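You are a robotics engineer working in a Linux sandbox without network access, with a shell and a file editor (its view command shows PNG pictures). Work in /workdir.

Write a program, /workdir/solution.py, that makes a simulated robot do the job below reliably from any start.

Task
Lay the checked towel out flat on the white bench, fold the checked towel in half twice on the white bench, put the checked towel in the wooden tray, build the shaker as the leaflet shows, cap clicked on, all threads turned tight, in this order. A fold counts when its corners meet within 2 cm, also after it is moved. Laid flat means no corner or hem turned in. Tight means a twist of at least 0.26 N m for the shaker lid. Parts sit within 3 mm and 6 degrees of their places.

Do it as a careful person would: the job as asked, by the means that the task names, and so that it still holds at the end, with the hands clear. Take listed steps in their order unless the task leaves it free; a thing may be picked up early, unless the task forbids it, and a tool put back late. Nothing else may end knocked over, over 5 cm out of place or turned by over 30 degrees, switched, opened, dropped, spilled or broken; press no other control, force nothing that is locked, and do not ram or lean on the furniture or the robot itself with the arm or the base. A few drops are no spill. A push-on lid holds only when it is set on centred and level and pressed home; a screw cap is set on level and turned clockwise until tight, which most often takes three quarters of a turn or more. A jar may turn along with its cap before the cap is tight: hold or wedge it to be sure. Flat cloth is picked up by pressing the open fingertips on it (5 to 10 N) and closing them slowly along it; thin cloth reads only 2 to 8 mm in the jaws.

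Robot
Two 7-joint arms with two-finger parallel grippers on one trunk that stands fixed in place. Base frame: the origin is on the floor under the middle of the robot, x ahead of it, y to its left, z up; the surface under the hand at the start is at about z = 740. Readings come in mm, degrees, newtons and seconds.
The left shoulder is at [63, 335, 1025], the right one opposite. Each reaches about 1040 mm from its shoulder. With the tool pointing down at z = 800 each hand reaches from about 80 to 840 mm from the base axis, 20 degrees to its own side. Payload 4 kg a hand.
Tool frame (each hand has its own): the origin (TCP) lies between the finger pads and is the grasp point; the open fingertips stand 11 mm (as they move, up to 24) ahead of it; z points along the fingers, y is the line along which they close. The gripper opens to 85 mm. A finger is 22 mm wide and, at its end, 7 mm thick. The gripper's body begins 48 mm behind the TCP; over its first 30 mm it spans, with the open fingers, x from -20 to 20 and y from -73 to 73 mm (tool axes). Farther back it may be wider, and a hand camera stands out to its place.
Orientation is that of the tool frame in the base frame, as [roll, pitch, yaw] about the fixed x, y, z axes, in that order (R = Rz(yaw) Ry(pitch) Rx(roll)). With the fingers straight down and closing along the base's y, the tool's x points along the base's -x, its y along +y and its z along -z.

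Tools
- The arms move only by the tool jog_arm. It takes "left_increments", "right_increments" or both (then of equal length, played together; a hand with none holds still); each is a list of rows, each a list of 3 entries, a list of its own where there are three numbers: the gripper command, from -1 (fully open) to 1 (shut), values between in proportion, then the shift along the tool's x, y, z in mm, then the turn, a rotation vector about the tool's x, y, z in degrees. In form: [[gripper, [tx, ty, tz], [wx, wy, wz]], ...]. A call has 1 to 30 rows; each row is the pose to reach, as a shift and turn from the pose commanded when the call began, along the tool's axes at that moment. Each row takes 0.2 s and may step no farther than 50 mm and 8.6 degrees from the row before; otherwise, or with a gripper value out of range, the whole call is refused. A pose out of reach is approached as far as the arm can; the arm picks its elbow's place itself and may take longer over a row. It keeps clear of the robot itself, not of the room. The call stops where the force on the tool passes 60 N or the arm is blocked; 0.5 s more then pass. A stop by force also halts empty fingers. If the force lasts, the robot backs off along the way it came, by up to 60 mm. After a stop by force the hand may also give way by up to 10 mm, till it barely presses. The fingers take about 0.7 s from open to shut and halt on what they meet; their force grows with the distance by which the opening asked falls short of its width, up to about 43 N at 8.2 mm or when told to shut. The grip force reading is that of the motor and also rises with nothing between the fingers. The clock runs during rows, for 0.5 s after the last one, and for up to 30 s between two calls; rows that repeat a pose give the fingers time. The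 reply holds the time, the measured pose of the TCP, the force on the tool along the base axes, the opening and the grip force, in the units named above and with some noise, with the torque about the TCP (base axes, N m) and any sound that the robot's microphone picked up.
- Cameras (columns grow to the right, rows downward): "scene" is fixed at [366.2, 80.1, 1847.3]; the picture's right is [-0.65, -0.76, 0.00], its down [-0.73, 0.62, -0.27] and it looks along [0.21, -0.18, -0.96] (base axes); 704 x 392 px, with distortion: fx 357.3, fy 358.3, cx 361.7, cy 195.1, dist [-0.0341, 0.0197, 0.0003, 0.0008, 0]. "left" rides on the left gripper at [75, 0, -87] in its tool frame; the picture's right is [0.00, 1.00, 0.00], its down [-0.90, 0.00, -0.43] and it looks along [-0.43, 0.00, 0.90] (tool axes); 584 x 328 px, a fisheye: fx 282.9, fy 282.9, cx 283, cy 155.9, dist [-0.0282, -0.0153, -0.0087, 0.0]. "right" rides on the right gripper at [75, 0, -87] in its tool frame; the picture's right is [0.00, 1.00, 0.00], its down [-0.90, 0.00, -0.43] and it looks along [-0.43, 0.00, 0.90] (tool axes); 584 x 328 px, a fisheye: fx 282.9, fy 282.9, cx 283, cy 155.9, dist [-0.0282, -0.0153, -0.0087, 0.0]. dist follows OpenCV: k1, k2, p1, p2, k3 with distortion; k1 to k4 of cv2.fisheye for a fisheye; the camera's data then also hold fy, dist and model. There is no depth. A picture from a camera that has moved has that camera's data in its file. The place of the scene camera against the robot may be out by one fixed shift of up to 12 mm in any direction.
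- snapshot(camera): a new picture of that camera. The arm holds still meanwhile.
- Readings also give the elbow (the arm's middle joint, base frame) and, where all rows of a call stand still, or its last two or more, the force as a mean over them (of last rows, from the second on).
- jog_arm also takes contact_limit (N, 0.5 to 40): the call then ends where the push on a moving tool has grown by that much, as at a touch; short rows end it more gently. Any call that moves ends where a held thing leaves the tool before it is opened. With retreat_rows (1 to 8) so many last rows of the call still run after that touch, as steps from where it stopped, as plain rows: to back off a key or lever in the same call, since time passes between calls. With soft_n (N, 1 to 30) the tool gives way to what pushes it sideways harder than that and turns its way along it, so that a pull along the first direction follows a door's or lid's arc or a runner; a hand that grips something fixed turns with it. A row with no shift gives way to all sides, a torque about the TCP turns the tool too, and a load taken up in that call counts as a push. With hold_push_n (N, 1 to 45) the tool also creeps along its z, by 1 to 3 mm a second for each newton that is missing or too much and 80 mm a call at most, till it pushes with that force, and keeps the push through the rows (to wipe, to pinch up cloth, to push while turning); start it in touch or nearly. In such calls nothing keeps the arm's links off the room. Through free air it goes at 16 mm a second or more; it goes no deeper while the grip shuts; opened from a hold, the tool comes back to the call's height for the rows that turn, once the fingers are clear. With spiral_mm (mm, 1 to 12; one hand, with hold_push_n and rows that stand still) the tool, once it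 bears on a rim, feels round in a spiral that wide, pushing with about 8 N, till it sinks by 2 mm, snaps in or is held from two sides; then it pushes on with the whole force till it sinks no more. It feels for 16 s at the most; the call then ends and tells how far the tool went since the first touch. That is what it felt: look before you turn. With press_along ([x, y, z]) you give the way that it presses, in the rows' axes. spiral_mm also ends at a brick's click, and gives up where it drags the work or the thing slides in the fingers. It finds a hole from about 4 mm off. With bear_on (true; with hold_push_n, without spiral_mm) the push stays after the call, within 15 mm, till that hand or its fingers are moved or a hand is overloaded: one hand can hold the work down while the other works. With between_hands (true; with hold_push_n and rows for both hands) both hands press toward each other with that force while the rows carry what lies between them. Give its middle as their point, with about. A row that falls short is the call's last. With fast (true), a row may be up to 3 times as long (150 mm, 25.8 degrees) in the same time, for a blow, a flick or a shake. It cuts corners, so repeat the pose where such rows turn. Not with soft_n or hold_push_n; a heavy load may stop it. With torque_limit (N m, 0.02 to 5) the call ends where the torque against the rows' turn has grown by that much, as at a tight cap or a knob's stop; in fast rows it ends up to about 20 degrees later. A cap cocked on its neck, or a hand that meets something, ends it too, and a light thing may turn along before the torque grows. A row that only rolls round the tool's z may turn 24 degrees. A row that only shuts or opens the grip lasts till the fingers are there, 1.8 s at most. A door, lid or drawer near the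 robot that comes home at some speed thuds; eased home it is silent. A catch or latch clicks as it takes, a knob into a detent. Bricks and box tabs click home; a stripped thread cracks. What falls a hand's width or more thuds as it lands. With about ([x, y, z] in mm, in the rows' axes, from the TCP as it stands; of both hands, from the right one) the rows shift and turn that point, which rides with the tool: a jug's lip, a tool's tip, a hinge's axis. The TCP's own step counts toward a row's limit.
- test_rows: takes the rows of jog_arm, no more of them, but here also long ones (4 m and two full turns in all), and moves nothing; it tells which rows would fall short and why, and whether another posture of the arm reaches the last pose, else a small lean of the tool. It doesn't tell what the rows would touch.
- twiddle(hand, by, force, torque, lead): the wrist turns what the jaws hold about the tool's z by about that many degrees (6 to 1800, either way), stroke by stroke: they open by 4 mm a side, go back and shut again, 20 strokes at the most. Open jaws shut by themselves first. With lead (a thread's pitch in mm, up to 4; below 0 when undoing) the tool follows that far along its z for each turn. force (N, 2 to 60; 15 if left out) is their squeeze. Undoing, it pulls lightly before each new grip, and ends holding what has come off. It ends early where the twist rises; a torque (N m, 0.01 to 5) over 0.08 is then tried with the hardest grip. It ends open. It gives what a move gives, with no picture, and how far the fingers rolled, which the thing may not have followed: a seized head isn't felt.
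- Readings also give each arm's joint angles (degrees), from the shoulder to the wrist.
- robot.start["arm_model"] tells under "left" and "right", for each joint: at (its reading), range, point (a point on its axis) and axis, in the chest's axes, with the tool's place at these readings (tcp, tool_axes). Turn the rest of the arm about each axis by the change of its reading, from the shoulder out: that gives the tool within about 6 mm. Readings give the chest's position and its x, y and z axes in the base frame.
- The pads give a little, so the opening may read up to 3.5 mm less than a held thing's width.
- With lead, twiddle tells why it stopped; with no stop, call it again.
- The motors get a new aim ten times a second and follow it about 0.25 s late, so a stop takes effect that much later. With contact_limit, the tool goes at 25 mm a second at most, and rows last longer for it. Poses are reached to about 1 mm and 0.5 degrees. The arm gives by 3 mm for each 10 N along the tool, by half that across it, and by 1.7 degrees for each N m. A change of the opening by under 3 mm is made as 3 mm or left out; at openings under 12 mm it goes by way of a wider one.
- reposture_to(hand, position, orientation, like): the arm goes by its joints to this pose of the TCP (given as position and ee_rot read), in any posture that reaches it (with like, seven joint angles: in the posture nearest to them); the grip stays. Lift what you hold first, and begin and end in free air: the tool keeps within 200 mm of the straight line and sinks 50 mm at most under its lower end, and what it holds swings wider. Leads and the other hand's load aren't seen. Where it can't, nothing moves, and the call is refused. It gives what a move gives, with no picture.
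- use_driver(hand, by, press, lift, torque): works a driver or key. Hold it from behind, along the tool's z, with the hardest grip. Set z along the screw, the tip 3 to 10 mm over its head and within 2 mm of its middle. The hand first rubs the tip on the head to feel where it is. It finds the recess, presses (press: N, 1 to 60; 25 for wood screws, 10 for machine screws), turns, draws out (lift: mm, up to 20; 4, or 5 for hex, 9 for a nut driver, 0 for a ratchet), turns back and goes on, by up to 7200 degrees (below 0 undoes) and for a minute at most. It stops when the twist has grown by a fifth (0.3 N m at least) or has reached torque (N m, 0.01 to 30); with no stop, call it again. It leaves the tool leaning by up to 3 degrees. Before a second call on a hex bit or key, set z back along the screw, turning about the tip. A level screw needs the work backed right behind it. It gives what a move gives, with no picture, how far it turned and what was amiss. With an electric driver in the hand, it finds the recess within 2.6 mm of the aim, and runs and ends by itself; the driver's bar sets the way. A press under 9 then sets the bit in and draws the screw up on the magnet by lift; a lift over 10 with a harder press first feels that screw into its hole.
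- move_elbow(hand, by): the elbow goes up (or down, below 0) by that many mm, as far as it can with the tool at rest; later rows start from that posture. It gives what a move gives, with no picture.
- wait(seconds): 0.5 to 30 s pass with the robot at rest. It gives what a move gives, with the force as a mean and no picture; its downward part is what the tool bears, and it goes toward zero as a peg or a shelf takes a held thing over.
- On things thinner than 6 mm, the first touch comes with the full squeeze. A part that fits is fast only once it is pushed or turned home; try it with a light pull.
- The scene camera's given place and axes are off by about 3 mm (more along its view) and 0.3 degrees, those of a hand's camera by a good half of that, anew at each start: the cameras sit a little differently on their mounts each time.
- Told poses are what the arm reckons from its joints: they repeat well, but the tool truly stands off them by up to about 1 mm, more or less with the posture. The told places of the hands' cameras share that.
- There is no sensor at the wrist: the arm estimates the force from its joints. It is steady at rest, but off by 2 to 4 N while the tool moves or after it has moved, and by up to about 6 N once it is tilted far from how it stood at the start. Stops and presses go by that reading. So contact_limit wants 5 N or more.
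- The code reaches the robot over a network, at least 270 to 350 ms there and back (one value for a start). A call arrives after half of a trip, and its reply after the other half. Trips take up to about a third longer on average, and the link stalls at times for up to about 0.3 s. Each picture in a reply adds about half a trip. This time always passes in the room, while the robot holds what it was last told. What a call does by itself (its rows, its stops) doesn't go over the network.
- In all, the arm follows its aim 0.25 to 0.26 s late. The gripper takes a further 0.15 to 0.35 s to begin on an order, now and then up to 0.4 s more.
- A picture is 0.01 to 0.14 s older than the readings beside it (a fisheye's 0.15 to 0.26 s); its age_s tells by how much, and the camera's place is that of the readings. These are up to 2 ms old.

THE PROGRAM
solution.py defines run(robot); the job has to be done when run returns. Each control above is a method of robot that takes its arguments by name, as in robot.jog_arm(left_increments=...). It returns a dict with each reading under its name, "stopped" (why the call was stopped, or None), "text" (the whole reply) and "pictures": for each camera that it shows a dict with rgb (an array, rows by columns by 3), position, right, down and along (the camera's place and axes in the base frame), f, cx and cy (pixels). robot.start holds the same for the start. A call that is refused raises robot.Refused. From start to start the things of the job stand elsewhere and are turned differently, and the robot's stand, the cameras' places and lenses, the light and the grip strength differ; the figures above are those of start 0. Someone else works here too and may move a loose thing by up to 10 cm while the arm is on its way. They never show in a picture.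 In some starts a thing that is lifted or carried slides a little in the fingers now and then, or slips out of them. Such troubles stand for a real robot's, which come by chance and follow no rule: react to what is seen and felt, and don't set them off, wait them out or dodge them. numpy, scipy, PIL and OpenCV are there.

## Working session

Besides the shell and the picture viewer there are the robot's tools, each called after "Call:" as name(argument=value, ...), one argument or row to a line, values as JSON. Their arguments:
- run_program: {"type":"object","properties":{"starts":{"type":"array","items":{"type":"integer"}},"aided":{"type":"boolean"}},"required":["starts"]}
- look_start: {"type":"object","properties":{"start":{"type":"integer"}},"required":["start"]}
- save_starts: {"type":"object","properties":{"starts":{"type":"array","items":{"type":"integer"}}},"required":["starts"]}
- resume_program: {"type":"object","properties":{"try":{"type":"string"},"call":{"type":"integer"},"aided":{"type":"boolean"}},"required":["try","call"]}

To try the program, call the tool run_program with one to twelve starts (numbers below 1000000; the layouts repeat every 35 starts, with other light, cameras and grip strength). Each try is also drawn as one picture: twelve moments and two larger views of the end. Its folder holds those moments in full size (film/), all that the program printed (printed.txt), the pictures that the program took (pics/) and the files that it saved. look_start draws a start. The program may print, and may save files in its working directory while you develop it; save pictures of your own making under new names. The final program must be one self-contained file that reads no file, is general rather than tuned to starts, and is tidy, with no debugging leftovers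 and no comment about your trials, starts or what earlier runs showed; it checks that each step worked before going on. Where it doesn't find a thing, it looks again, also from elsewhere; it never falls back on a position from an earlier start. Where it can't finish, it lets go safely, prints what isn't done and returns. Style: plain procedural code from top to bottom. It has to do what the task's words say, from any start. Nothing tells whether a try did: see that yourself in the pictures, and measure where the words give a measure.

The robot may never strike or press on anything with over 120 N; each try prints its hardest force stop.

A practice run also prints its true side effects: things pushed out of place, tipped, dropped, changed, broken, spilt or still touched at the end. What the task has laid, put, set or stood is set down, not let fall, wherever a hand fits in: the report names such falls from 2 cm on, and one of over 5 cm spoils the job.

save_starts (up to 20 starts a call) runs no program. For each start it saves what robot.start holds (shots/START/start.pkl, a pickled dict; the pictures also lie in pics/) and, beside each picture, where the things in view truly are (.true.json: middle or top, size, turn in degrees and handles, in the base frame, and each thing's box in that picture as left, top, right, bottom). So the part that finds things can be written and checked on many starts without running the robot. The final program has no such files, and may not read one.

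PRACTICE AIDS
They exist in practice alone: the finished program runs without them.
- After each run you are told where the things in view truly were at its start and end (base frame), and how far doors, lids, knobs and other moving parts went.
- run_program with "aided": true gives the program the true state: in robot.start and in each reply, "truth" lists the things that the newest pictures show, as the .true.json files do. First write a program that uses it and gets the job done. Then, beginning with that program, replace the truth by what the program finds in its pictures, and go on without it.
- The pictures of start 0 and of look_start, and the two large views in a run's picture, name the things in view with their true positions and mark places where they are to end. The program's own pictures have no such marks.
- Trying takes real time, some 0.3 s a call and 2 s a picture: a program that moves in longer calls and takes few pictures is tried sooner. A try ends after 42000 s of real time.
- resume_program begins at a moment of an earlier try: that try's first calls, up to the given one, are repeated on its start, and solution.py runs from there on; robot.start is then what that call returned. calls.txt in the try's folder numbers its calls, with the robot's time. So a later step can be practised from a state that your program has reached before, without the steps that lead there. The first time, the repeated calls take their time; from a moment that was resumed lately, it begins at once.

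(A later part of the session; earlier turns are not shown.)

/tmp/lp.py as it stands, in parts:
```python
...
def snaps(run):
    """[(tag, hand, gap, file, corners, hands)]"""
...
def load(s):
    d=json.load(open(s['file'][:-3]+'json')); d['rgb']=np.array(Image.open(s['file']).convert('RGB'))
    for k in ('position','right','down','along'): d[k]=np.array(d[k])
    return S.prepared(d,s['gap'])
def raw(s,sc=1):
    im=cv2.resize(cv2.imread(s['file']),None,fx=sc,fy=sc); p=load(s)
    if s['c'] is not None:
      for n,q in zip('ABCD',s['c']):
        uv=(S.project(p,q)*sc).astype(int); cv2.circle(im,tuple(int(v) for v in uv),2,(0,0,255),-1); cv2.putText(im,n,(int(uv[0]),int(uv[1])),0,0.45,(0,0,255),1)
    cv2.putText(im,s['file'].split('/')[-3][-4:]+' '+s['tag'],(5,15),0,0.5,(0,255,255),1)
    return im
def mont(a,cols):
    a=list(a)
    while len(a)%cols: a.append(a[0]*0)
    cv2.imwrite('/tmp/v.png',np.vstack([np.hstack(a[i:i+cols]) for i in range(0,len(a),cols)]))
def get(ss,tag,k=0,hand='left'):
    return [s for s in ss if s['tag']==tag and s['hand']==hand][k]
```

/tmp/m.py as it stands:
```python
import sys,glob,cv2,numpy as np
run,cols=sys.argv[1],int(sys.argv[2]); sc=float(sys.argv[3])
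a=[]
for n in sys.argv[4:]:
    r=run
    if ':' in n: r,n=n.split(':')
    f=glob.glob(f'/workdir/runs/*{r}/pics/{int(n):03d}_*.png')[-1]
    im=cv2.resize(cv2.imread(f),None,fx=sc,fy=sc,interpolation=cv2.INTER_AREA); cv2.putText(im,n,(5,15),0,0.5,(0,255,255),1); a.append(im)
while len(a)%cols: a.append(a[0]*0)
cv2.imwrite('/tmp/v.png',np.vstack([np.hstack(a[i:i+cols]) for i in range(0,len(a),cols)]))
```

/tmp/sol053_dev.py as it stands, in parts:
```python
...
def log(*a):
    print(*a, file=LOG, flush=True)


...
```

View /tmp/v.png

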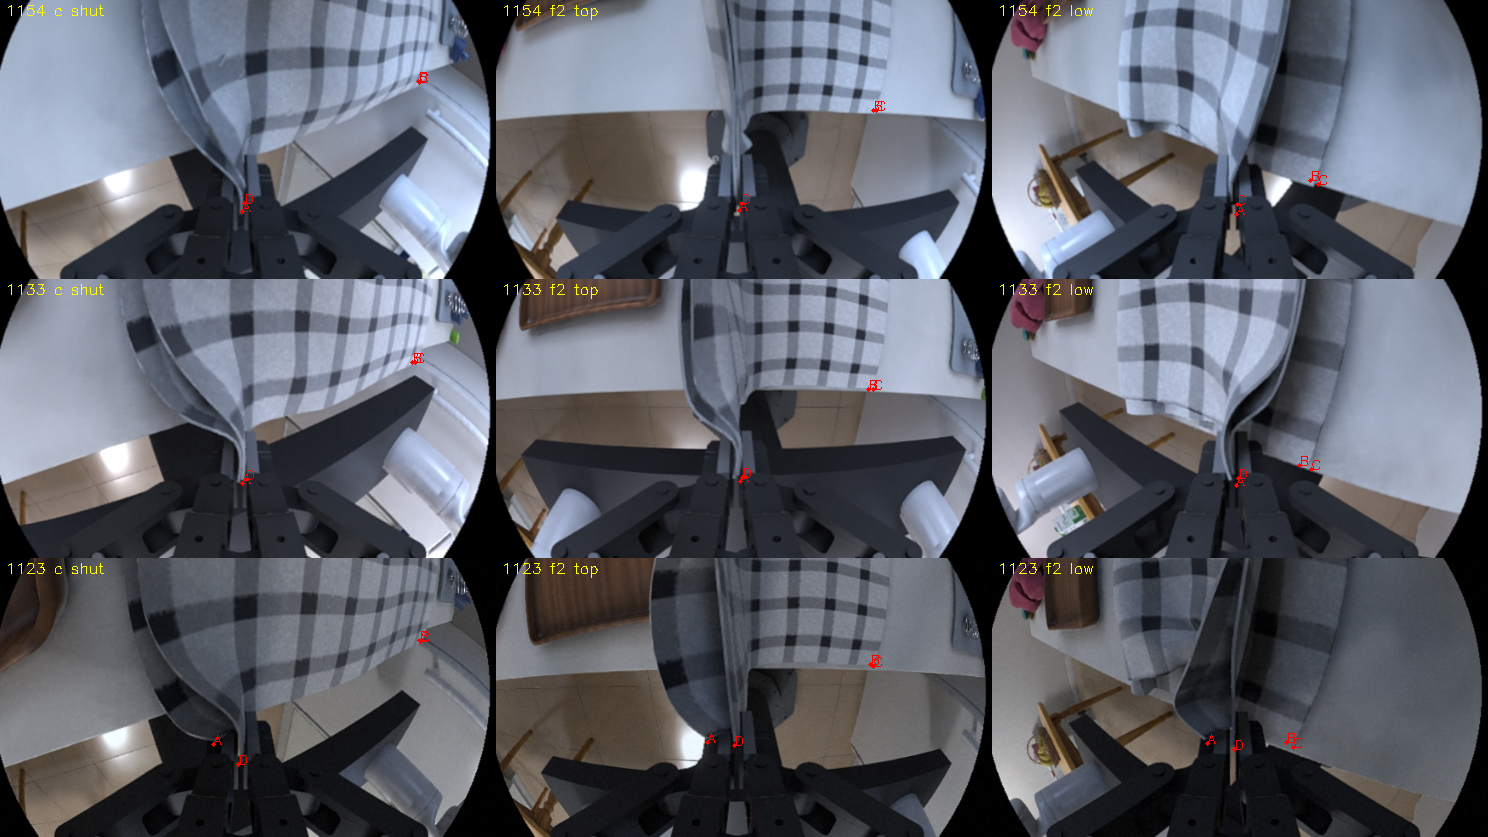

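```bash
cd /workdir; cat > /tmp/r9.py <<'E'
import glob,re,ast,numpy as np,itertools,sys
tw=lambda l: np.array(ast.literal_eval(re.search(r'\[\[.*\]\]',l)[0]),float)
mx=lambda c: round(max(np.linalg.norm(a-b) for a,b in itertools.combinations(c,2)))
def table(ns):
 T=[]
 for n in ns:
  for f in sorted(glob.glob(f'/workdir/runs/{int(n):03d}_*/log.txt')):
    L=open(f).read().split('\n')
    def idx(tag,k=-1):
        P=[i for i,l in enumerate(L) if 'TW '+tag in l]
        return P[k] if P else None
    if idx('end') is None or idx('c shut') is None: continue
    def hand(i,h='l'):
        for j in range(i,0,-1):
            m=re.match(r'\d+ t \S+ '+h+r' (\[.*?\]) (\[.*?\]) F (\[.*?\]) gap (\S+) (\S+) q (\[.*?\])',L[j])
            if m: return [np.array(ast.literal_eval(g)) for g in m.groups()]
    edge=float(re.search(r'\] (\S+) \[',[l for l in L if '>> scene' in l][0])[1])
    cs=idx('c shut'); uns=[i for i,l in enumerate(L[:cs]) if 'TW under' in l]
    if len(uns)>1: continue
    un=uns[-1]
    f1=tw(L[idx('f1')]); u=tw(L[un]); c=tw(L[cs]); t=tw(L[idx('f2 top',0)]); p=tw(L[idx('packet',0)]); e=tw(L[idx('end',0)]); lo=tw(L[idx('f2 low',-1)]); la=tw(L[idx('f2 laid',-1)])
    hu=hand(un); hc=hand(cs); ht=hand(idx('f2 top',0)); hl=hand(idx('f2 laid'))
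    if (hc[0]-f1[0])[0]<4: continue
    ls=float([l for l in L if '>> left side' in l][0].split()[-1])
    tr=[l for l in L if l.strip().startswith('TR')][-1]; ang=np.radians(float(tr.split()[-1])); R=np.array([[np.cos(ang),np.sin(ang)],[-np.sin(ang),np.cos(ang)]])
    T.append(dict(run=f.split('/')[-2],edge=edge,Ax=f1[0][0]-edge,droop=f1[0][2]-740,DAy=f1[3][1]-f1[0][1],DAx=f1[3][0]-f1[0][0],tx=(hc[0]-f1[0])[0],ty=(hc[0]-f1[0])[1],ls=ls,
      dBy=(c[1]-u[1])[1],gap=hc[3],topx=((t[0]+t[3])/2-ht[0])[0],topz=((t[0]+t[3])/2-ht[0])[2],
      aimy=hl[0][1]-(la[1][1]+la[2][1])/2, aimx=hl[0][0]-(la[1][0]+la[2][0])/2, aimz=hl[0][2], slid=la[1][1]-lo[1][1], after=p[1][1]-la[1][1],
      pkx=((p[0]+p[3]-p[1]-p[2])/2)[0],pky=((p[0]+p[3]-p[1]-p[2])/2)[1],pADy=(p[0]-p[3])[1],pBCy=(p[1]-p[2])[1],
      ex=(R@((e[0]+e[3]-e[1]-e[2])/2)[:2])[0],ey=(R@((e[0]+e[3]-e[1]-e[2])/2)[:2])[1],eADy=(R@(e[0]-e[3])[:2])[1],eADx=(R@(e[0]-e[3])[:2])[0],pm=mx(p),em=mx(e)))
 return T
if __name__=='__main__':
  T=table(sys.argv[1].split(','))
  K=[k for k in T[0] if k!='run']; X={k:np.array([t[k] for t in T],float) for k in K}
  print(len(T))
  for k in K: print(f"{k:6s} mean {X[k].mean():7.1f} sd {X[k].std():5.1f}  corr with topz {np.corrcoef(X[k],X['topz'])[0,1]:5.2f} pky {np.corrcoef(X[k],X['pky'])[0,1]:5.2f} pkx {np.corrcoef(X[k],X['pkx'])[0,1]:5.2f} ey {np.corrcoef(X[k],X['ey'])[0,1]:5.2f} ex {np.corrcoef(X[k],X['ex'])[0,1]:5.2f} em {np.corrcoef(X[k],X['em'])[0,1]:5.2f}")
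  def reg(y,xs):
    A=np.c_[[X[k] for k in xs]].T; A=np.c_[A,np.ones(len(A))]; w=np.linalg.lstsq(A,X[y],rcond=None)[0]
    print(y,'~',dict(zip(xs+['1'],w.round(2).tolist())),'res',(X[y]-A@w).std().round(2),'of',X[y].std().round(2))
  for y in ('topz','pky','ey'):
    for xs in (['ty'],['ty','droop'],['ls'],['ls','droop'],['ty','droop','DAy'],['topz'],['topz','aimy'],['ty','droop','aimy'],['dBy','ls','gap']):
      if y not in xs: reg(y,xs)
  reg('ty',['ls']); reg('pkx',['topx','aimx']); reg('ex',['pkx','pky']);  reg('topx',['tx','ty','droop'])
E
python3 /tmp/r9.py 47,48,49,50,51,52,53,61
```

```text
59
edge   mean   330.0 sd  48.2  corr with topz -0.02 pky  0.02 pkx -0.01 ey -0.00 ex  0.18 em -0.08
Ax     mean   -21.1 sd   1.4  corr with topz -0.02 pky  0.03 pkx  0.18 ey  0.04 ex  0.10 em  0.06
droop  mean    -7.6 sd   2.5  corr with topz  0.30 pky -0.21 pkx -0.12 ey -0.23 ex -0.01 em -0.23
DAy    mean    -9.0 sd   2.5  corr with topz  0.49 pky -0.05 pkx -0.29 ey -0.10 ex -0.21 em -0.32
DAx    mean     0.6 sd   1.2  corr with topz -0.04 pky  0.10 pkx -0.13 ey  0.07 ex -0.07 em -0.11
tx     mean    10.9 sd   2.5  corr with topz -0.04 pky -0.20 pkx  0.13 ey -0.15 ex  0.19 em  0.12
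ty     mean   -26.8 sd   2.4  corr with topz -0.54 pky  0.53 pkx -0.24 ey  0.51 ex -0.20 em  0.20
ls     mean     1.4 sd   3.7  corr with topz -0.41 pky  0.06 pkx  0.00 ey  0.08 ex  0.06 em  0.11
dBy    mean     4.4 sd   2.9  corr with topz  0.28 pky -0.24 pkx  0.15 ey -0.23 ex  0.20 em -0.04
gap    mean     2.6 sd   0.4  corr with topz -0.27 pky  0.08 pkx  0.07 ey  0.13 ex  0.04 em -0.05
topx   mean     4.5 sd   4.5  corr with topz  0.55 pky -0.47 pkx  0.36 ey -0.53 ex  0.40 em  0.06
topz   mean    13.6 sd   3.4  corr with topz  1.00 pky -0.50 pkx  0.11 ey -0.51 ex  0.12 em -0.39
aimy   mean    24.3 sd   3.5  corr with topz  0.24 pky  0.51 pkx -0.53 ey  0.46 ex -0.47 em -0.13
aimx   mean     6.4 sd   3.6  corr with topz -0.17 pky -0.39 pkx  0.71 ey -0.34 ex  0.60 em  0.26
aimz   mean   772.8 sd   1.2  corr with topz  0.15 pky -0.02 pkx -0.05 ey -0.03 ex -0.10 em  0.04
slid   mean     1.6 sd   3.4  corr with topz -0.19 pky -0.16 pkx  0.08 ey -0.21 ex  0.12 em  0.15
after  mean     0.9 sd   1.5  corr with topz  0.25 pky -0.46 pkx  0.30 ey -0.42 ex  0.28 em  0.01
pkx    mean     1.8 sd   3.6  corr with topz  0.11 pky -0.62 pkx  1.00 ey -0.58 ex  0.84 em  0.18
pky    mean    -0.7 sd   4.9  corr with topz -0.50 pky  1.00 pkx -0.62 ey  0.96 ex -0.60 em -0.12
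pADy   mean     5.4 sd   4.7  corr with topz  0.29 pky -0.13 pkx -0.06 ey -0.16 ex -0.03 em  0.30
pBCy   mean     4.5 sd   3.6  corr with topz -0.43 pky -0.01 pkx  0.20 ey  0.06 ex  0.19 em  0.15
ex     mean    -0.9 sd   4.3  corr with topz  0.12 pky -0.60 pkx  0.84 ey -0.64 ex  1.00 em  0.25
ey     mean    -0.3 sd   4.8  corr with topz -0.51 pky  0.96 pkx -0.58 ey  1.00 ex -0.64 em -0.11
eADy   mean     7.1 sd   3.8  corr with topz  0.29 pky -0.07 pkx -0.12 ey -0.08 ex -0.13 em  0.22
eADx   mean    -2.9 sd   2.5  corr with topz -0.06 pky  0.29 pkx -0.33 ey  0.31 ex -0.36 em -0.51
pm     mean    12.4 sd   4.9  corr with topz -0.34 pky -0.26 pkx  0.37 ey -0.21 ex  0.36 em  0.83
em     mean    12.1 sd   4.6  corr with topz -0.39 pky -0.12 pkx  0.18 ey -0.11 ex  0.25 em  1.00
topz ~ {'ty': -0.76, '1': -6.79} res 2.87 of 3.4
topz ~ {'ty': -0.74, 'droop': 0.38, '1': -3.46} res 2.71 of 3.4
topz ~ {'ls': -0.37, '1': 14.07} res 3.1 of 3.4
topz ~ {'ls': -0.5, 'droop': 0.64, '1': 19.09} res 2.7 of 3.4
topz ~ {'ty': -0.71, 'droop': 0.31, 'DAy': 0.61, '1': 2.35} res 2.27 of 3.4
topz ~ {'ty': -0.82, 'droop': 0.42, 'aimy': 0.35, '1': -13.78} res 2.43 of 3.4
topz ~ {'dBy': 0.28, 'ls': -0.35, 'gap': -2.85, '1': 20.28} res 2.81 of 3.4
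pky ~ {'ty': 1.08, '1': 28.21} res 4.15 of 4.89
pky ~ {'ty': 1.06, 'droop': -0.36, '1': 25.08} res 4.05 of 4.89
pky ~ {'ls': 0.08, '1': -0.81} res 4.88 of 4.89
pky ~ {'ls': 0.18, 'droop': -0.48, '1': -4.58} res 4.74 of 4.89
pky ~ {'ty': 1.06, 'droop': -0.36, 'DAy': -0.0, '1': 25.07} res 4.05 of 4.89
pky ~ {'topz': -0.71, '1': 8.96} res 4.24 of 4.89
pky ~ {'topz': -0.94, 'aimy': 0.92, '1': -10.3} res 2.83 of 4.89
pky ~ {'ty': 0.92, 'droop': -0.29, 'aimy': 0.59, '1': 7.61} res 3.5 of 4.89
pky ~ {'dBy': -0.43, 'ls': 0.01, 'gap': 1.4, '1': -2.5} res 4.71 of 4.89
ey ~ {'ty': 1.01, '1': 26.78} res 4.11 of 4.77
ey ~ {'ty': 0.99, 'droop': -0.4, '1': 23.24} res 3.98 of 4.77
ey ~ {'ls': 0.1, '1': -0.44} res 4.75 of 4.77
ey ~ {'ls': 0.21, 'droop': -0.54, '1': -4.68} res 4.58 of 4.77
ey ~ {'ty': 0.99, 'droop': -0.39, 'DAy': -0.09, '1': 22.36} res 3.98 of 4.77
ey ~ {'topz': -0.71, '1': 9.39} res 4.1 of 4.77
ey ~ {'topz': -0.92, 'aimy': 0.83, '1': -8.05} res 2.94 of 4.77
ey ~ {'ty': 0.87, 'droop': -0.35, 'aimy': 0.51, '1': 8.16} res 3.58 of 4.77
ey ~ {'dBy': -0.4, 'ls': 0.05, 'gap': 1.95, '1': -3.73} res 4.58 of 4.77
ty ~ {'ls': 0.14, '1': -27.03} res 2.34 of 2.4
pkx ~ {'topx': 0.39, 'aimx': 0.79, '1': -5.07} res 1.82 of 3.57
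ex ~ {'pkx': 0.91, 'pky': -0.12, '1': -2.62} res 2.32 of 4.32
topx ~ {'tx': -0.54, 'ty': -0.69, 'droop': 0.55, '1': -4.07} res 3.7 of 4.46
```

```bash
cd /workdir; python3 /tmp/r9.py 51,52,53,61 | grep -vE "^(topz|ey) ~"; python3 - <<'E'
import sys; sys.path.insert(0,'/tmp')
from r9 import *
T=table([51,52,53,61])
K='edge droop ty ls topx topz aimx aimy slid after pkx pky ex ey pm em'.split()
print(' '*14+''.join(f'{k:>6s}' for k in K))
for t in sorted(T,key=lambda t:-t['em']): print(t['run'],''.join(f'{t[k]:6.0f}' for k in K))
E
```

```text
36
edge   mean   332.5 sd  47.9  corr with topz -0.17 pky -0.07 pkx -0.00 ey -0.09 ex  0.17 em -0.04
Ax     mean   -21.1 sd   1.2  corr with topz -0.00 pky  0.01 pkx  0.15 ey  0.05 ex -0.01 em -0.01
droop  mean    -7.5 sd   2.3  corr with topz  0.38 pky -0.27 pkx -0.02 ey -0.32 ex  0.14 em -0.09
DAy    mean    -8.8 sd   1.4  corr with topz -0.03 pky -0.01 pkx -0.21 ey  0.01 ex -0.04 em  0.09
DAx    mean     0.5 sd   1.2  corr with topz -0.15 pky  0.11 pkx -0.07 ey  0.08 ex  0.04 em  0.14
tx     mean     9.8 sd   1.2  corr with topz -0.03 pky -0.05 pkx -0.16 ey -0.08 ex  0.01 em -0.01
ty     mean   -27.0 sd   2.4  corr with topz -0.51 pky  0.54 pkx -0.25 ey  0.48 ex -0.17 em  0.10
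ls     mean     1.2 sd   2.9  corr with topz  0.11 pky -0.08 pkx  0.12 ey -0.14 ex  0.25 em -0.15
dBy    mean     4.5 sd   2.9  corr with topz  0.32 pky -0.40 pkx  0.19 ey -0.33 ex  0.10 em -0.09
gap    mean     2.6 sd   0.4  corr with topz -0.35 pky  0.10 pkx -0.03 ey  0.13 ex  0.02 em -0.02
topx   mean     5.4 sd   4.0  corr with topz  0.40 pky -0.49 pkx  0.63 ey -0.52 ex  0.59 em  0.29
topz   mean    14.0 sd   2.6  corr with topz  1.00 pky -0.58 pkx  0.24 ey -0.55 ex  0.16 em -0.38
aimy   mean    24.9 sd   3.2  corr with topz -0.13 pky  0.79 pkx -0.58 ey  0.77 ex -0.63 em -0.21
aimx   mean     4.7 sd   2.4  corr with topz  0.17 pky -0.50 pkx  0.84 ey -0.53 ex  0.67 em -0.11
aimz   mean   773.1 sd   1.3  corr with topz  0.06 pky  0.07 pkx -0.03 ey  0.06 ex -0.10 em  0.17
slid   mean     1.1 sd   2.5  corr with topz -0.10 pky -0.38 pkx  0.30 ey -0.42 ex  0.36 em  0.47
after  mean     0.8 sd   1.3  corr with topz  0.40 pky -0.46 pkx  0.29 ey -0.42 ex  0.28 em -0.04
pkx    mean     1.4 sd   3.7  corr with topz  0.24 pky -0.62 pkx  1.00 ey -0.64 ex  0.85 em  0.01
pky    mean    -0.4 sd   4.9  corr with topz -0.58 pky  1.00 pkx -0.62 ey  0.96 ex -0.61 em -0.01
pADy   mean     5.3 sd   2.6  corr with topz -0.04 pky  0.27 pkx -0.07 ey  0.21 ex -0.10 em  0.30
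pBCy   mean     4.6 sd   2.3  corr with topz  0.09 pky -0.32 pkx  0.11 ey -0.22 ex  0.08 em -0.00
ex     mean    -1.3 sd   4.5  corr with topz  0.16 pky -0.61 pkx  0.85 ey -0.69 ex  1.00 em  0.02
ey     mean    -0.1 sd   4.8  corr with topz -0.55 pky  0.96 pkx -0.64 ey  1.00 ex -0.69 em -0.05
eADy   mean     7.2 sd   2.4  corr with topz -0.07 pky  0.21 pkx -0.14 ey  0.21 ex -0.18 em  0.28
eADx   mean    -3.0 sd   2.5  corr with topz  0.19 pky  0.22 pkx -0.42 ey  0.23 ex -0.35 em -0.48
pm     mean    12.1 sd   3.4  corr with topz -0.17 pky -0.21 pkx  0.34 ey -0.20 ex  0.27 em  0.73
em     mean    11.7 sd   3.8  corr with topz -0.38 pky -0.01 pkx  0.01 ey -0.05 ex  0.02 em  1.00
pky ~ {'ty': 1.11, '1': 29.47} res 4.12 of 4.88
pky ~ {'ty': 1.14, 'droop': -0.63, '1': 25.52} res 3.86 of 4.88
pky ~ {'ls': -0.14, '1': -0.22} res 4.86 of 4.88
pky ~ {'ls': 0.02, 'droop': -0.59, '1': -4.79} res 4.7 of 4.88
pky ~ {'ty': 1.16, 'droop': -0.61, 'DAy': -0.26, '1': 24.15} res 3.85 of 4.88
pky ~ {'topz': -1.1, '1': 14.95} res 3.99 of 4.88
pky ~ {'topz': -0.92, 'aimy': 1.13, '1': -15.59} res 1.82 of 4.88
pky ~ {'ty': 0.66, 'droop': -0.38, 'aimy': 1.01, '1': -10.59} res 2.49 of 4.88
pky ~ {'dBy': -0.71, 'ls': -0.21, 'gap': 1.32, '1': -0.4} res 4.39 of 4.88
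ty ~ {'ls': 0.04, '1': -27.04} res 2.37 of 2.37
pkx ~ {'topx': 0.39, 'aimx': 1.09, '1': -5.84} res 1.39 of 3.7
ex ~ {'pkx': 0.93, 'pky': -0.12, '1': -2.71} res 2.27 of 4.45
topx ~ {'tx': -0.74, 'ty': -0.27, 'droop': 0.53, '1': 9.21} res 3.71 of 4.01
                edge droop    ty    ls  topx  topz  aimx  aimy  slid after   pkx   pky    ex    ey    pm    em
051_start1123    381    -4   -27     2    17    12     7    13    13     0     8   -13    11   -15    21    24
052_start1133    280    -8   -28     3    12    16     7    24     2     6     8    -7     6    -5    18    17
052_start1140    231    -8   -27    -5     2    13     3    28     0     0    -2     4   -10     5    15    17
053_start1154    379   -11   -23    -6    -3     6     2    28     0     0    -5    10    -8    10    14    17
052_start1139    330    -6   -24    -1     3    13    -1    26     2     0    -6     4    -7     5    12    16
053_start1146    380    -9   -22     3     8    13     5    25     4    -1     1     0    -4     1    14    16
052_start1129    280   -10   -27     2    14    13     2    32     0     0     0    10    -3     9    17    15
052_start1142    331   -10   -26     4     2     8     3    25     0     0     0     4    -2     5    11    15
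052_start1137    232    -6   -31     3     7    16     3    26    -1     1     1    -0    -7    -1     8    14
051_start1127    333    -7   -32     1     2    16     5    23    -1     2     1    -4     2    -6    14    13
052_start1132    329   -10   -30    -8     9    16     8    23     0     3     8    -8     2    -7    15    13
052_start1136    332    -4   -27     4     4    14     4    26     0     0    -1     2    -2     1    11    13
053_start1144    280    -9   -28     1     6    16     3    26     1     0    -2     1    -7     3    13    13
053_start1152    381   -10   -23     4     6    13    10    25     0     0     8     0     8    -2    13    13
051_start1120    333    -6   -29     2    11    15     8    21     2     0     8    -5     6    -5    15    12
051_start1125    382    -8   -27     0    -0    14     3    24     2     0    -4     0    -6     2    12    12
052_start1135    382    -7   -28     1     5    15     2    26     0     0    -3     4    -6     5    13    12
053_start1147    383    -8   -26     2     9    14     7    27     4     1     4     1    -3     2    16    12
051_start1129    280    -9   -28     2     5    10     4    28     0     0     3     4    -1     4    14    11
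052_start1138    380    -9   -25     4    -1     9     2    26     0     0    -2     4    -2     5    11    11
053_start1143    333    -8   -30     2     5    17     2    26    -1     4    -4    -5    -5    -5    11    11
051_start1126    331    -9   -31     0     5    17     8    19     0     1     5   -10    -0    -7    17    10
051_start1130    281    -8   -25    -2     1    12     9    23     3     0     1     4    -4     3    11    10
053_start1145    381    -3   -28     6     7    15     4    24     4     0     2    -5    -1    -4     9    10
051_start1122    381    -4   -22     4     6    14     4    29     0     1     1     2     1     1     9     9
052_start1134    282    -9   -28     2     4    16     7    24     0     2     2    -2    -1    -3    13     9
052_start1141    330   -12   -27     0     0    10     8    24     0     1     2     4    -0     3    12     9
051_start1121    381    -6   -26    -3     6    15     4    24     2     0     2    -1    -0    -1     7     8
051_start1124    330    -7   -29     3     5    15     7    23     0     1     4    -4    -0    -1    12     8
051_start1131    282    -6   -28     0     5    15     5    25     0     0     2    -4    -1    -3    11     8
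053_start1151    334    -2   -25     2     3    16     4    28     0     0    -2     4    -3     3     7     8
053_start1153    379    -8   -26     3     5    16     3    29     3     0     0     0    -4    -1     6     8
051_start1128    382    -7   -25     3     4    15     5    23     0     2     2    -2    -1    -1     7     7
053_start1149    382    -5   -26     4     4    15     5    24     3     1     2    -2     0    -2     7     7
053_start1150    230   -10   -30     0     7    16     6    24    -1     1     2    -2     2    -2    10     7
053_start1148    332    -7   -28     0     8    16     4    24     0     1     4    -2     3     0     8     6
```

```bash
cd /workdir; ls runs/062_start1182/pics | grep png | tr '\n' ' '; echo; ls runs/062_start1179/pics | grep png | tr '\n' ' '; echo; ls runs/054_start1161/pics | grep png | tr '\n' ' '
```

```text
000_left.png 000_right.png 000_scene.png 002_left.png 008_left.png 009_right.png 023_left.png 025_right.png 040_left.png 041_right.png 057_left.png 058_right.png 076_right.png 089_left.png 090_right.png 095_left.png 096_right.png 098_left.png 099_right.png 101_left.png 104_left.png 111_right.png 113_left.png 118_left.png 121_left.png 123_left.png 125_left.png 134_left.png 137_left.png 139_left.png 154_left.png 157_right.png 160_right.png 163_right.png 173_right.png 181_right.png 193_right.png 207_right.png 210_right.png 223_right.png 234_right.png 249_right.png 260_right.png 
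000_left.png 000_right.png 000_scene.png 002_left.png 006_left.png 007_right.png 009_left.png 010_right.png 016_right.png 019_right.png 028_left.png 037_left.png 038_right.png 053_left.png 054_right.png 069_left.png 070_right.png 084_left.png 085_right.png 109_right.png 119_left.png 120_right.png 125_left.png 126_right.png 128_left.png 129_right.png 131_left.png 133_left.png 140_right.png 143_left.png 147_left.png 150_left.png 152_left.png 154_left.png 169_left.png 172_right.png 175_right.png 178_right.png 188_right.png 195_right.png 208_right.png 213_right.png 215_right.png 228_right.png 232_right.png 246_right.png 257_right.png 268_right.png 271_right.png 274_right.png 285_right.png 300_right.png 314_right.png 324_right.png 
000_left.png 000_right.png 000_scene.png 002_left.png 006_left.png 007_right.png 013_right.png 016_right.png 021_right.png 037_left.png 038_right.png 052_left.png 053_right.png 069_left.png 070_right.png 084_left.png 085_right.png 102_right.png 116_left.png 117_right.png 121_left.png 122_right.png 124_left.png 125_right.png 128_left.png 130_left.png 137_right.png 139_left.png 144_left.png 146_left.png 148_left.png 163_left.png 166_right.png 170_right.png 172_right.png 182_right.png 190_right.png 202_right.png 215_right.png 218_right.png 232_right.png 242_right.png 257_right.png 267_right.png 
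```

```bash
cd /workdir; python3 /tmp/m.py 062_start1182 3 0.8 57 58 76 89 95 98 101 104 111 118 121 125
```

```text
(no output)
```

View /tmp/v.png

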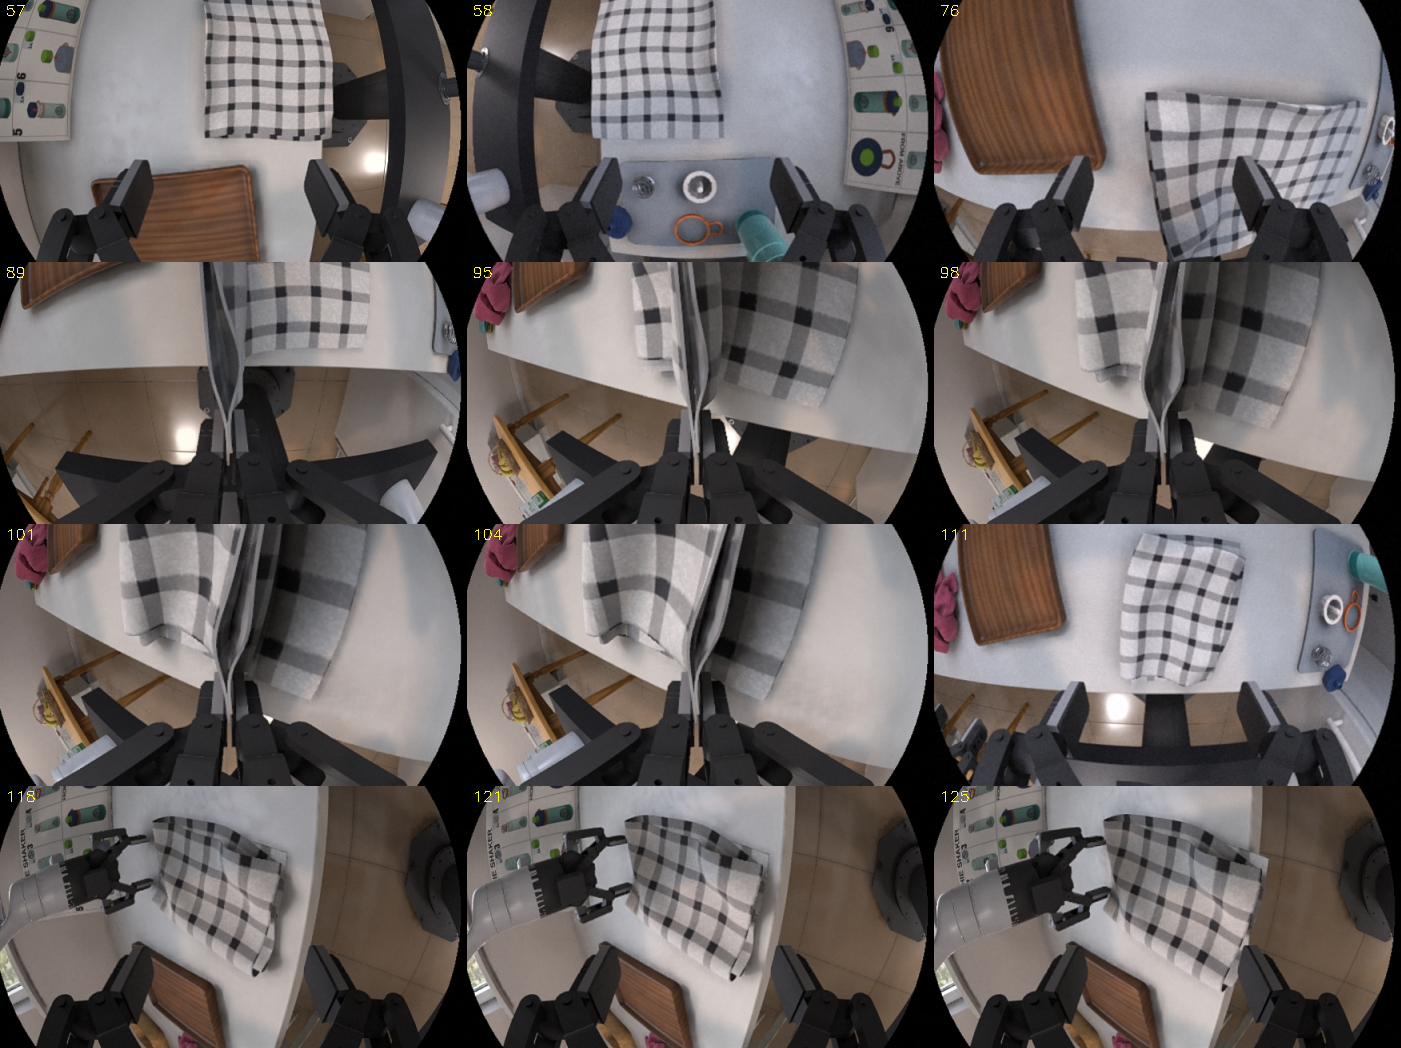

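```bash
cd /workdir; python3 /tmp/m.py 062_start1179 2 1.1 69 70 84 85; sed -n 48,75p runs/062_start1179/calls.txt | tr '\n' ';'
```

```text
48 123.0 s jog_arm;49 128.8 s jog_arm;50 130.6 s jog_arm;51 134.0 s jog_arm;52 136.6 s jog_arm;53 136.9 s snapshot;54 137.4 s snapshot;55 140.0 s jog_arm;56 142.6 s jog_arm;57 146.2 s jog_arm;58 148.6 s jog_arm;59 152.0 s jog_arm;60 155.3 s jog_arm;61 158.2 s jog_arm;62 163.3 s jog_arm;63 166.3 s jog_arm;64 168.7 s jog_arm;65 168.9 s snapshot;66 169.4 s snapshot;67 173.5 s reposture_to;68 181.7 s reposture_to;69 184.1 s jog_arm;70 185.7 s jog_arm;71 187.0 s jog_arm;72 188.1 s jog_arm;73 191.1 s jog_arm;74 193.4 s jog_arm;75 197.4 s jog_arm;
```

View /tmp/v.png

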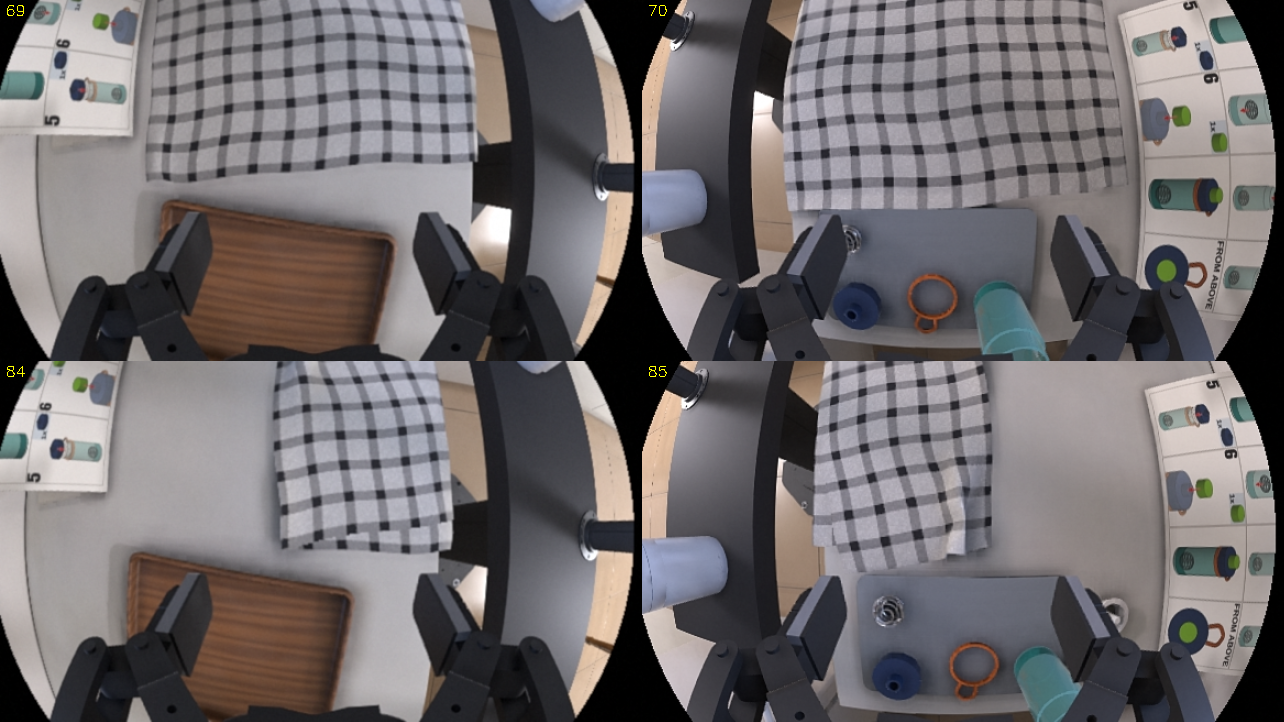

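```bash
cd /workdir; cat > /tmp/r10.py <<'E'
import glob,re,ast,numpy as np,itertools,sys
tw=lambda l: np.array(ast.literal_eval(re.search(r'\[\[.*\]\]',l)[0]),float)
n=0; G=[]
for f in sorted(glob.glob('/workdir/runs/0[3-9]*/log.txt')):
    if int(f.split('/')[-2][:3])<int(sys.argv[1]): continue
    L=open(f).read().split('\n')
    k=[i for i,l in enumerate(L) if 'STEP the first fold' in l]; e=[i for i,l in enumerate(L) if 'TW f1' in l]
    if not k or not e: continue
    c=tw(L[e[0]]); n+=1
    rows=[re.match(r'\d+ t \S+ (\w) (\[.*?\]) (\[.*?\]) F (\[.*?\]) gap (\S+) (\S+) q .*\] (\S+)',l) for l in L[k[0]:e[0]]]
    rows=[m for m in rows if m]
    g={h:[float(m[5]) for m in rows if m[1]==h and ('clamp' in m[7] or 'sweep' in m[7])] for h in 'lr'}
    z={h:[ast.literal_eval(m[2])[2] for m in rows if m[1]==h and 'bear' in m[7]] for h in 'lr'}
    da,cb=(c[3]-c[0]).astype(int),(c[2]-c[1]).astype(int)
    G.append((g['l'][0],g['r'][0],g['l'][-1],g['r'][-1],z['l'][0],z['r'][0],*da[:2],*cb[:2]))
    if max(np.linalg.norm(da),np.linalg.norm(cb))>14 or max(g['l']+g['r'])>3.3: print(f.split('/')[-2],da,cb,g,z)
G=np.array(G); print(n); np.set_printoptions(suppress=True,linewidth=200); print(np.percentile(G,[0,2,10,50,90,98,100],axis=0).round(1))
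E
python3 /tmp/r10.py 37
```

```text
041_start9 [ 0 -8  3] [ -4 -19   2] {'l': [2.3, 2.3, 2.3, 2.3, 2.3], 'r': [2.3, 2.3, 2.3, 2.3, 2.3]} {'l': [766.4], 'r': [765.9]}
043_start1084 [  1 -11   4] [  0 -11   0] {'l': [2.5, 2.5, 2.5, 2.5, 2.5], 'r': [4.5, 2.5, 2.5, 2.5, 2.5, 2.5]} {'l': [765.9], 'r': [765.9]}
046_start23 [-1 -8  4] [ 0 -9  1] {'l': [2.4, 2.4, 2.4, 2.4, 2.4], 'r': [4.1, 2.4, 2.4, 2.4, 2.4, 2.4]} {'l': [765.9], 'r': [766.3]}
047_start5 [  0 -24   2] [ 21 -22   1] {'l': [2.4, 2.4, 2.4, 2.4, 2.4], 'r': [2.4, 2.4, 2.4, 2.4, 2.4]} {'l': [765.8], 'r': [766.0]}
149
[[  2.2   2.2   2.2   2.2 764.7 764.7  -4.  -24.   -4.  -22. ]
 [  2.2   2.2   2.2   2.2 765.1 765.   -3.  -12.   -1.  -13. ]
 [  2.3   2.3   2.3   2.3 765.5 765.5  -2.  -11.    0.  -11. ]
 [  2.4   2.4   2.4   2.4 765.8 765.9   0.   -9.    2.   -8. ]
 [  2.5   2.5   2.5   2.5 766.2 766.2   2.   -7.    2.   -6. ]
 [  2.6   2.6   2.6   2.6 766.6 766.6   3.   -5.    3.   -4. ]
 [  2.6   4.5   2.6   2.6 767.  767.1   4.   -4.   21.   -3. ]]
```

```bash
cd /workdir; ls runs/062_start1183/pics | grep png | tr '\n' ' '; python3 - <<'E'
import json,glob,numpy as np
for r in sorted(glob.glob('/workdir/runs/062_*')):
    fs=sorted(glob.glob(r+'/pics/*.json'))
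    D=[(f.split('/')[-1][:-5],json.load(open(f))) for f in fs]
    # pairs left,right with camera looking back (yaw 0)
    for (n,a),(m,b) in zip(D,D[1:]):
        if n.endswith('left') and m.endswith('right') and a['along'][0]<-0.2 and b['along'][0]<-0.2 and abs(a['right'][1])>0.9 and int(n[:3])>20:
            print(r[-4:],n,np.round(a['position']),np.round(b['position']),round(np.linalg.norm(np.array(a['position'])-b['position'])));break
E
```

```text
000_left.png 000_right.png 000_scene.png 002_left.png 006_left.png 007_right.png 013_right.png 016_right.png 026_left.png 030_left.png 031_right.png 045_left.png 046_right.png 064_left.png 065_right.png 079_left.png 080_right.png 096_right.png 107_left.png 108_right.png 113_left.png 114_right.png 116_left.png 117_right.png 119_left.png 121_left.png 128_right.png 131_left.png 135_left.png 138_left.png 140_left.png 142_left.png 157_left.png 160_right.png 163_right.png 166_right.png 175_right.png 177_right.png 193_right.png 203_right.png 211_right.png 223_right.png 236_right.png 239_right.png 253_right.png 264_right.png 279_right.png 287_right.png 289_right.png 303_right.png 1179 119_left [367.  -7. 981.] [581.   8. 979.] 215
1180 118_left [471. -11. 981.] [687.  10. 980.] 217
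1181 112_left [469. -17. 981.] [688.  -2. 980.] 220
1182 089_left [468.  91. 982.] [684. 106. 981.] 216
1183 107_left [417. -10. 981.] [635.   9. 981.] 219
1184 114_left [471.  90. 982.] [681. 108. 982.] 211
1185 124_left [319.  40. 981.] [533.  55. 980.] 215
1186 100_left [421.  -8. 982.] [636.  12. 979.] 216
1187 102_left [472.  92. 981.] [681. 108. 981.] 210
1188 114_left [470. -58. 982.] [687. -44. 979.] 218
1189 109_left [469.  92. 982.] [680. 106. 980.] 212
1205 109_left [472. -11. 982.] [690.   8. 979.] 219
```

```bash
cd /workdir; python3 /tmp/m.py 062_start1182 4 0.66 76 89 90 96 99 101 104 111 062_start1183:96 062_start1183:107 062_start1183:108 062_start1183:114 062_start1183:117 062_start1183:119 062_start1183:121 062_start1183:128; sed -n 44,100p runs/062_start1182/calls.txt | tr '\n' ';'; echo; sed -n 62,110p runs/062_start1183/calls.txt | tr '\n' ';'
```

```text
44 127.5 s reposture_to;45 130.1 s jog_arm;46 131.7 s jog_arm;47 133.2 s jog_arm;48 134.3 s jog_arm;49 137.3 s jog_arm;50 139.7 s jog_arm;51 143.7 s jog_arm;52 145.8 s jog_arm;53 147.3 s jog_arm;54 149.4 s jog_arm;55 151.0 s jog_arm;56 151.4 s snapshot;57 153.4 s jog_arm;58 155.9 s jog_arm;59 159.0 s jog_arm;60 160.7 s jog_arm;61 167.5 s jog_arm;62 169.5 s jog_arm;63 171.6 s jog_arm;64 174.1 s jog_arm;65 176.2 s jog_arm;66 176.6 s snapshot;67 177.3 s snapshot;68 178.9 s jog_arm;69 180.6 s jog_arm;70 182.5 s jog_arm;71 182.9 s snapshot;72 183.4 s snapshot;73 185.3 s jog_arm;74 185.7 s snapshot;75 186.2 s snapshot;76 187.9 s jog_arm;77 188.3 s snapshot;78 190.0 s jog_arm;79 190.3 s snapshot;80 192.0 s jog_arm;81 195.9 s jog_arm;82 199.8 s jog_arm;83 202.5 s jog_arm;84 204.5 s jog_arm;85 204.9 s snapshot;86 210.4 s reposture_to;87 210.7 s snapshot;88 213.2 s jog_arm;89 220.7 s reposture_to;90 223.5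 s jog_arm;91 223.9 s snapshot;92 227.8 s jog_arm;93 228.2 s snapshot;94 230.8 s jog_arm;95 231.2 s snapshot;96 233.3 s jog_arm;97 233.7 s snapshot;98 235.0 s jog_arm;99 236.0 s jog_arm;100 238.1 s jog_arm;
62 174.9 s reposture_to;63 177.4 s jog_arm;64 179.0 s jog_arm;65 180.2 s jog_arm;66 181.3 s jog_arm;67 184.3 s jog_arm;68 186.5 s jog_arm;69 191.1 s jog_arm;70 192.5 s jog_arm;71 195.3 s jog_arm;72 196.6 s jog_arm;73 196.9 s snapshot;74 198.3 s jog_arm;75 200.8 s jog_arm;76 203.9 s jog_arm;77 205.5 s jog_arm;78 212.3 s jog_arm;79 214.2 s jog_arm;80 216.4 s jog_arm;81 218.9 s jog_arm;82 220.9 s jog_arm;83 221.2 s snapshot;84 221.8 s snapshot;85 223.3 s jog_arm;86 224.9 s jog_arm;87 226.7 s jog_arm;88 227.1 s snapshot;89 227.6 s snapshot;90 229.4 s jog_arm;91 229.8 s snapshot;92 230.3 s snapshot;93 232.2 s jog_arm;94 232.5 s snapshot;95 234.2 s jog_arm;96 234.5 s snapshot;97 236.2 s jog_arm;98 240.0 s jog_arm;99 244.0 s jog_arm;100 247.2 s jog_arm;101 249.3 s jog_arm;102 249.6 s snapshot;103 255.8 s reposture_to;104 256.2 s snapshot;105 258.6 s jog_arm;106 265.0 s reposture_to;107 267.9 s jog_arm;108 268.2 s snapshot;109 272.1 s jog_arm;110 272.4 s snapshot;
```

View /tmp/v.png

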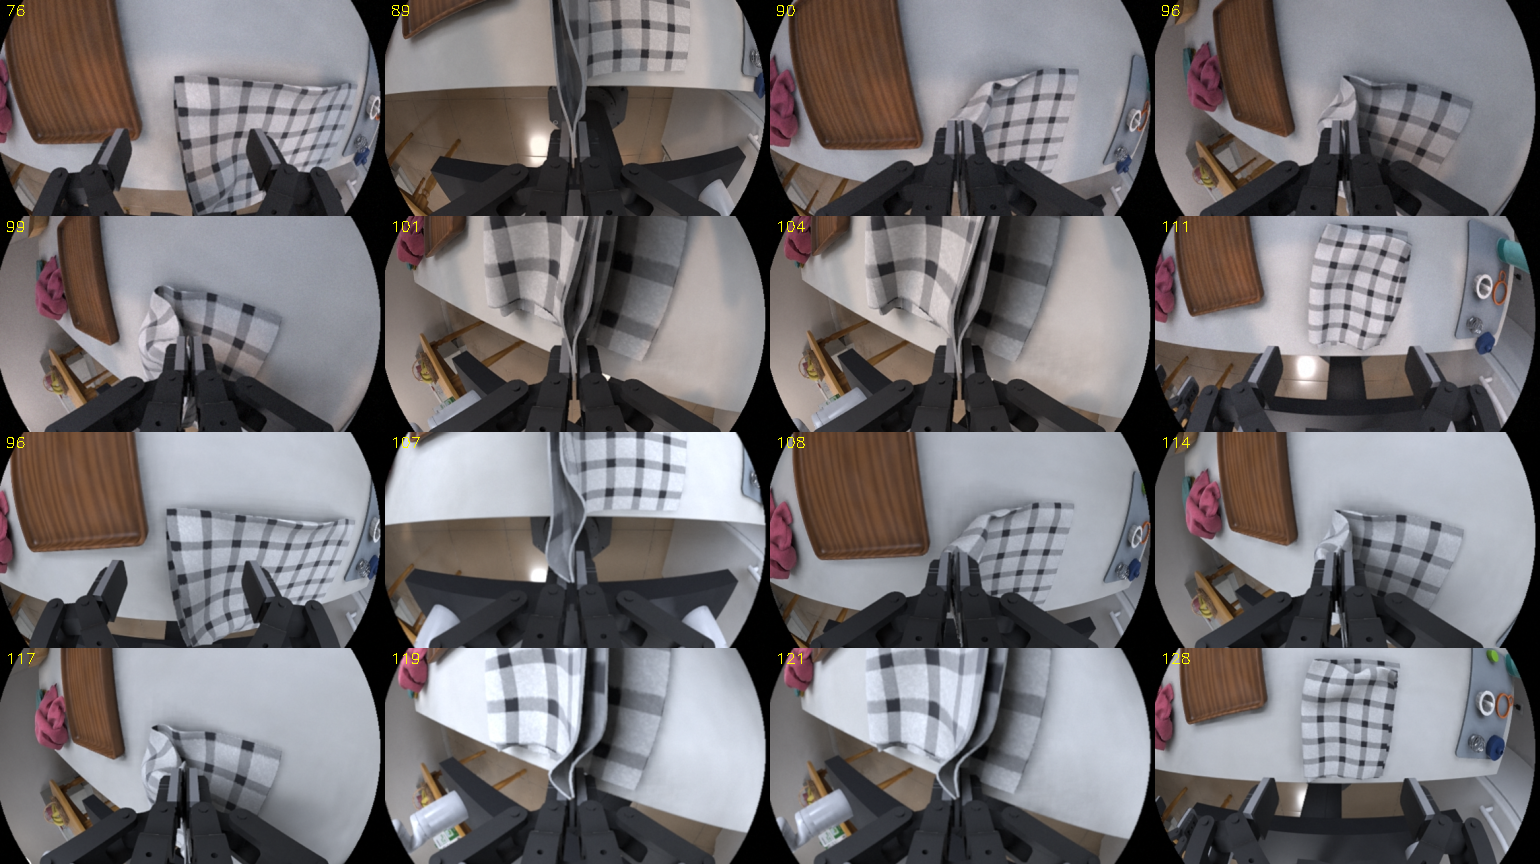

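```bash
cd /workdir; python3 - <<'E'
import sys; sys.path.insert(0,'/tmp')
from lp import *
a=[]
for r in ('053_start1154','061_start3040','061_start3023','052_start1142','053_start1149','053_start1148','052_start1133','053_start1143','051_start1123'):
    ss=snaps(r)
    a+=[raw(get(ss,'under',0),0.85)]
mont(a,3)
E
```

```text
(no output)
```

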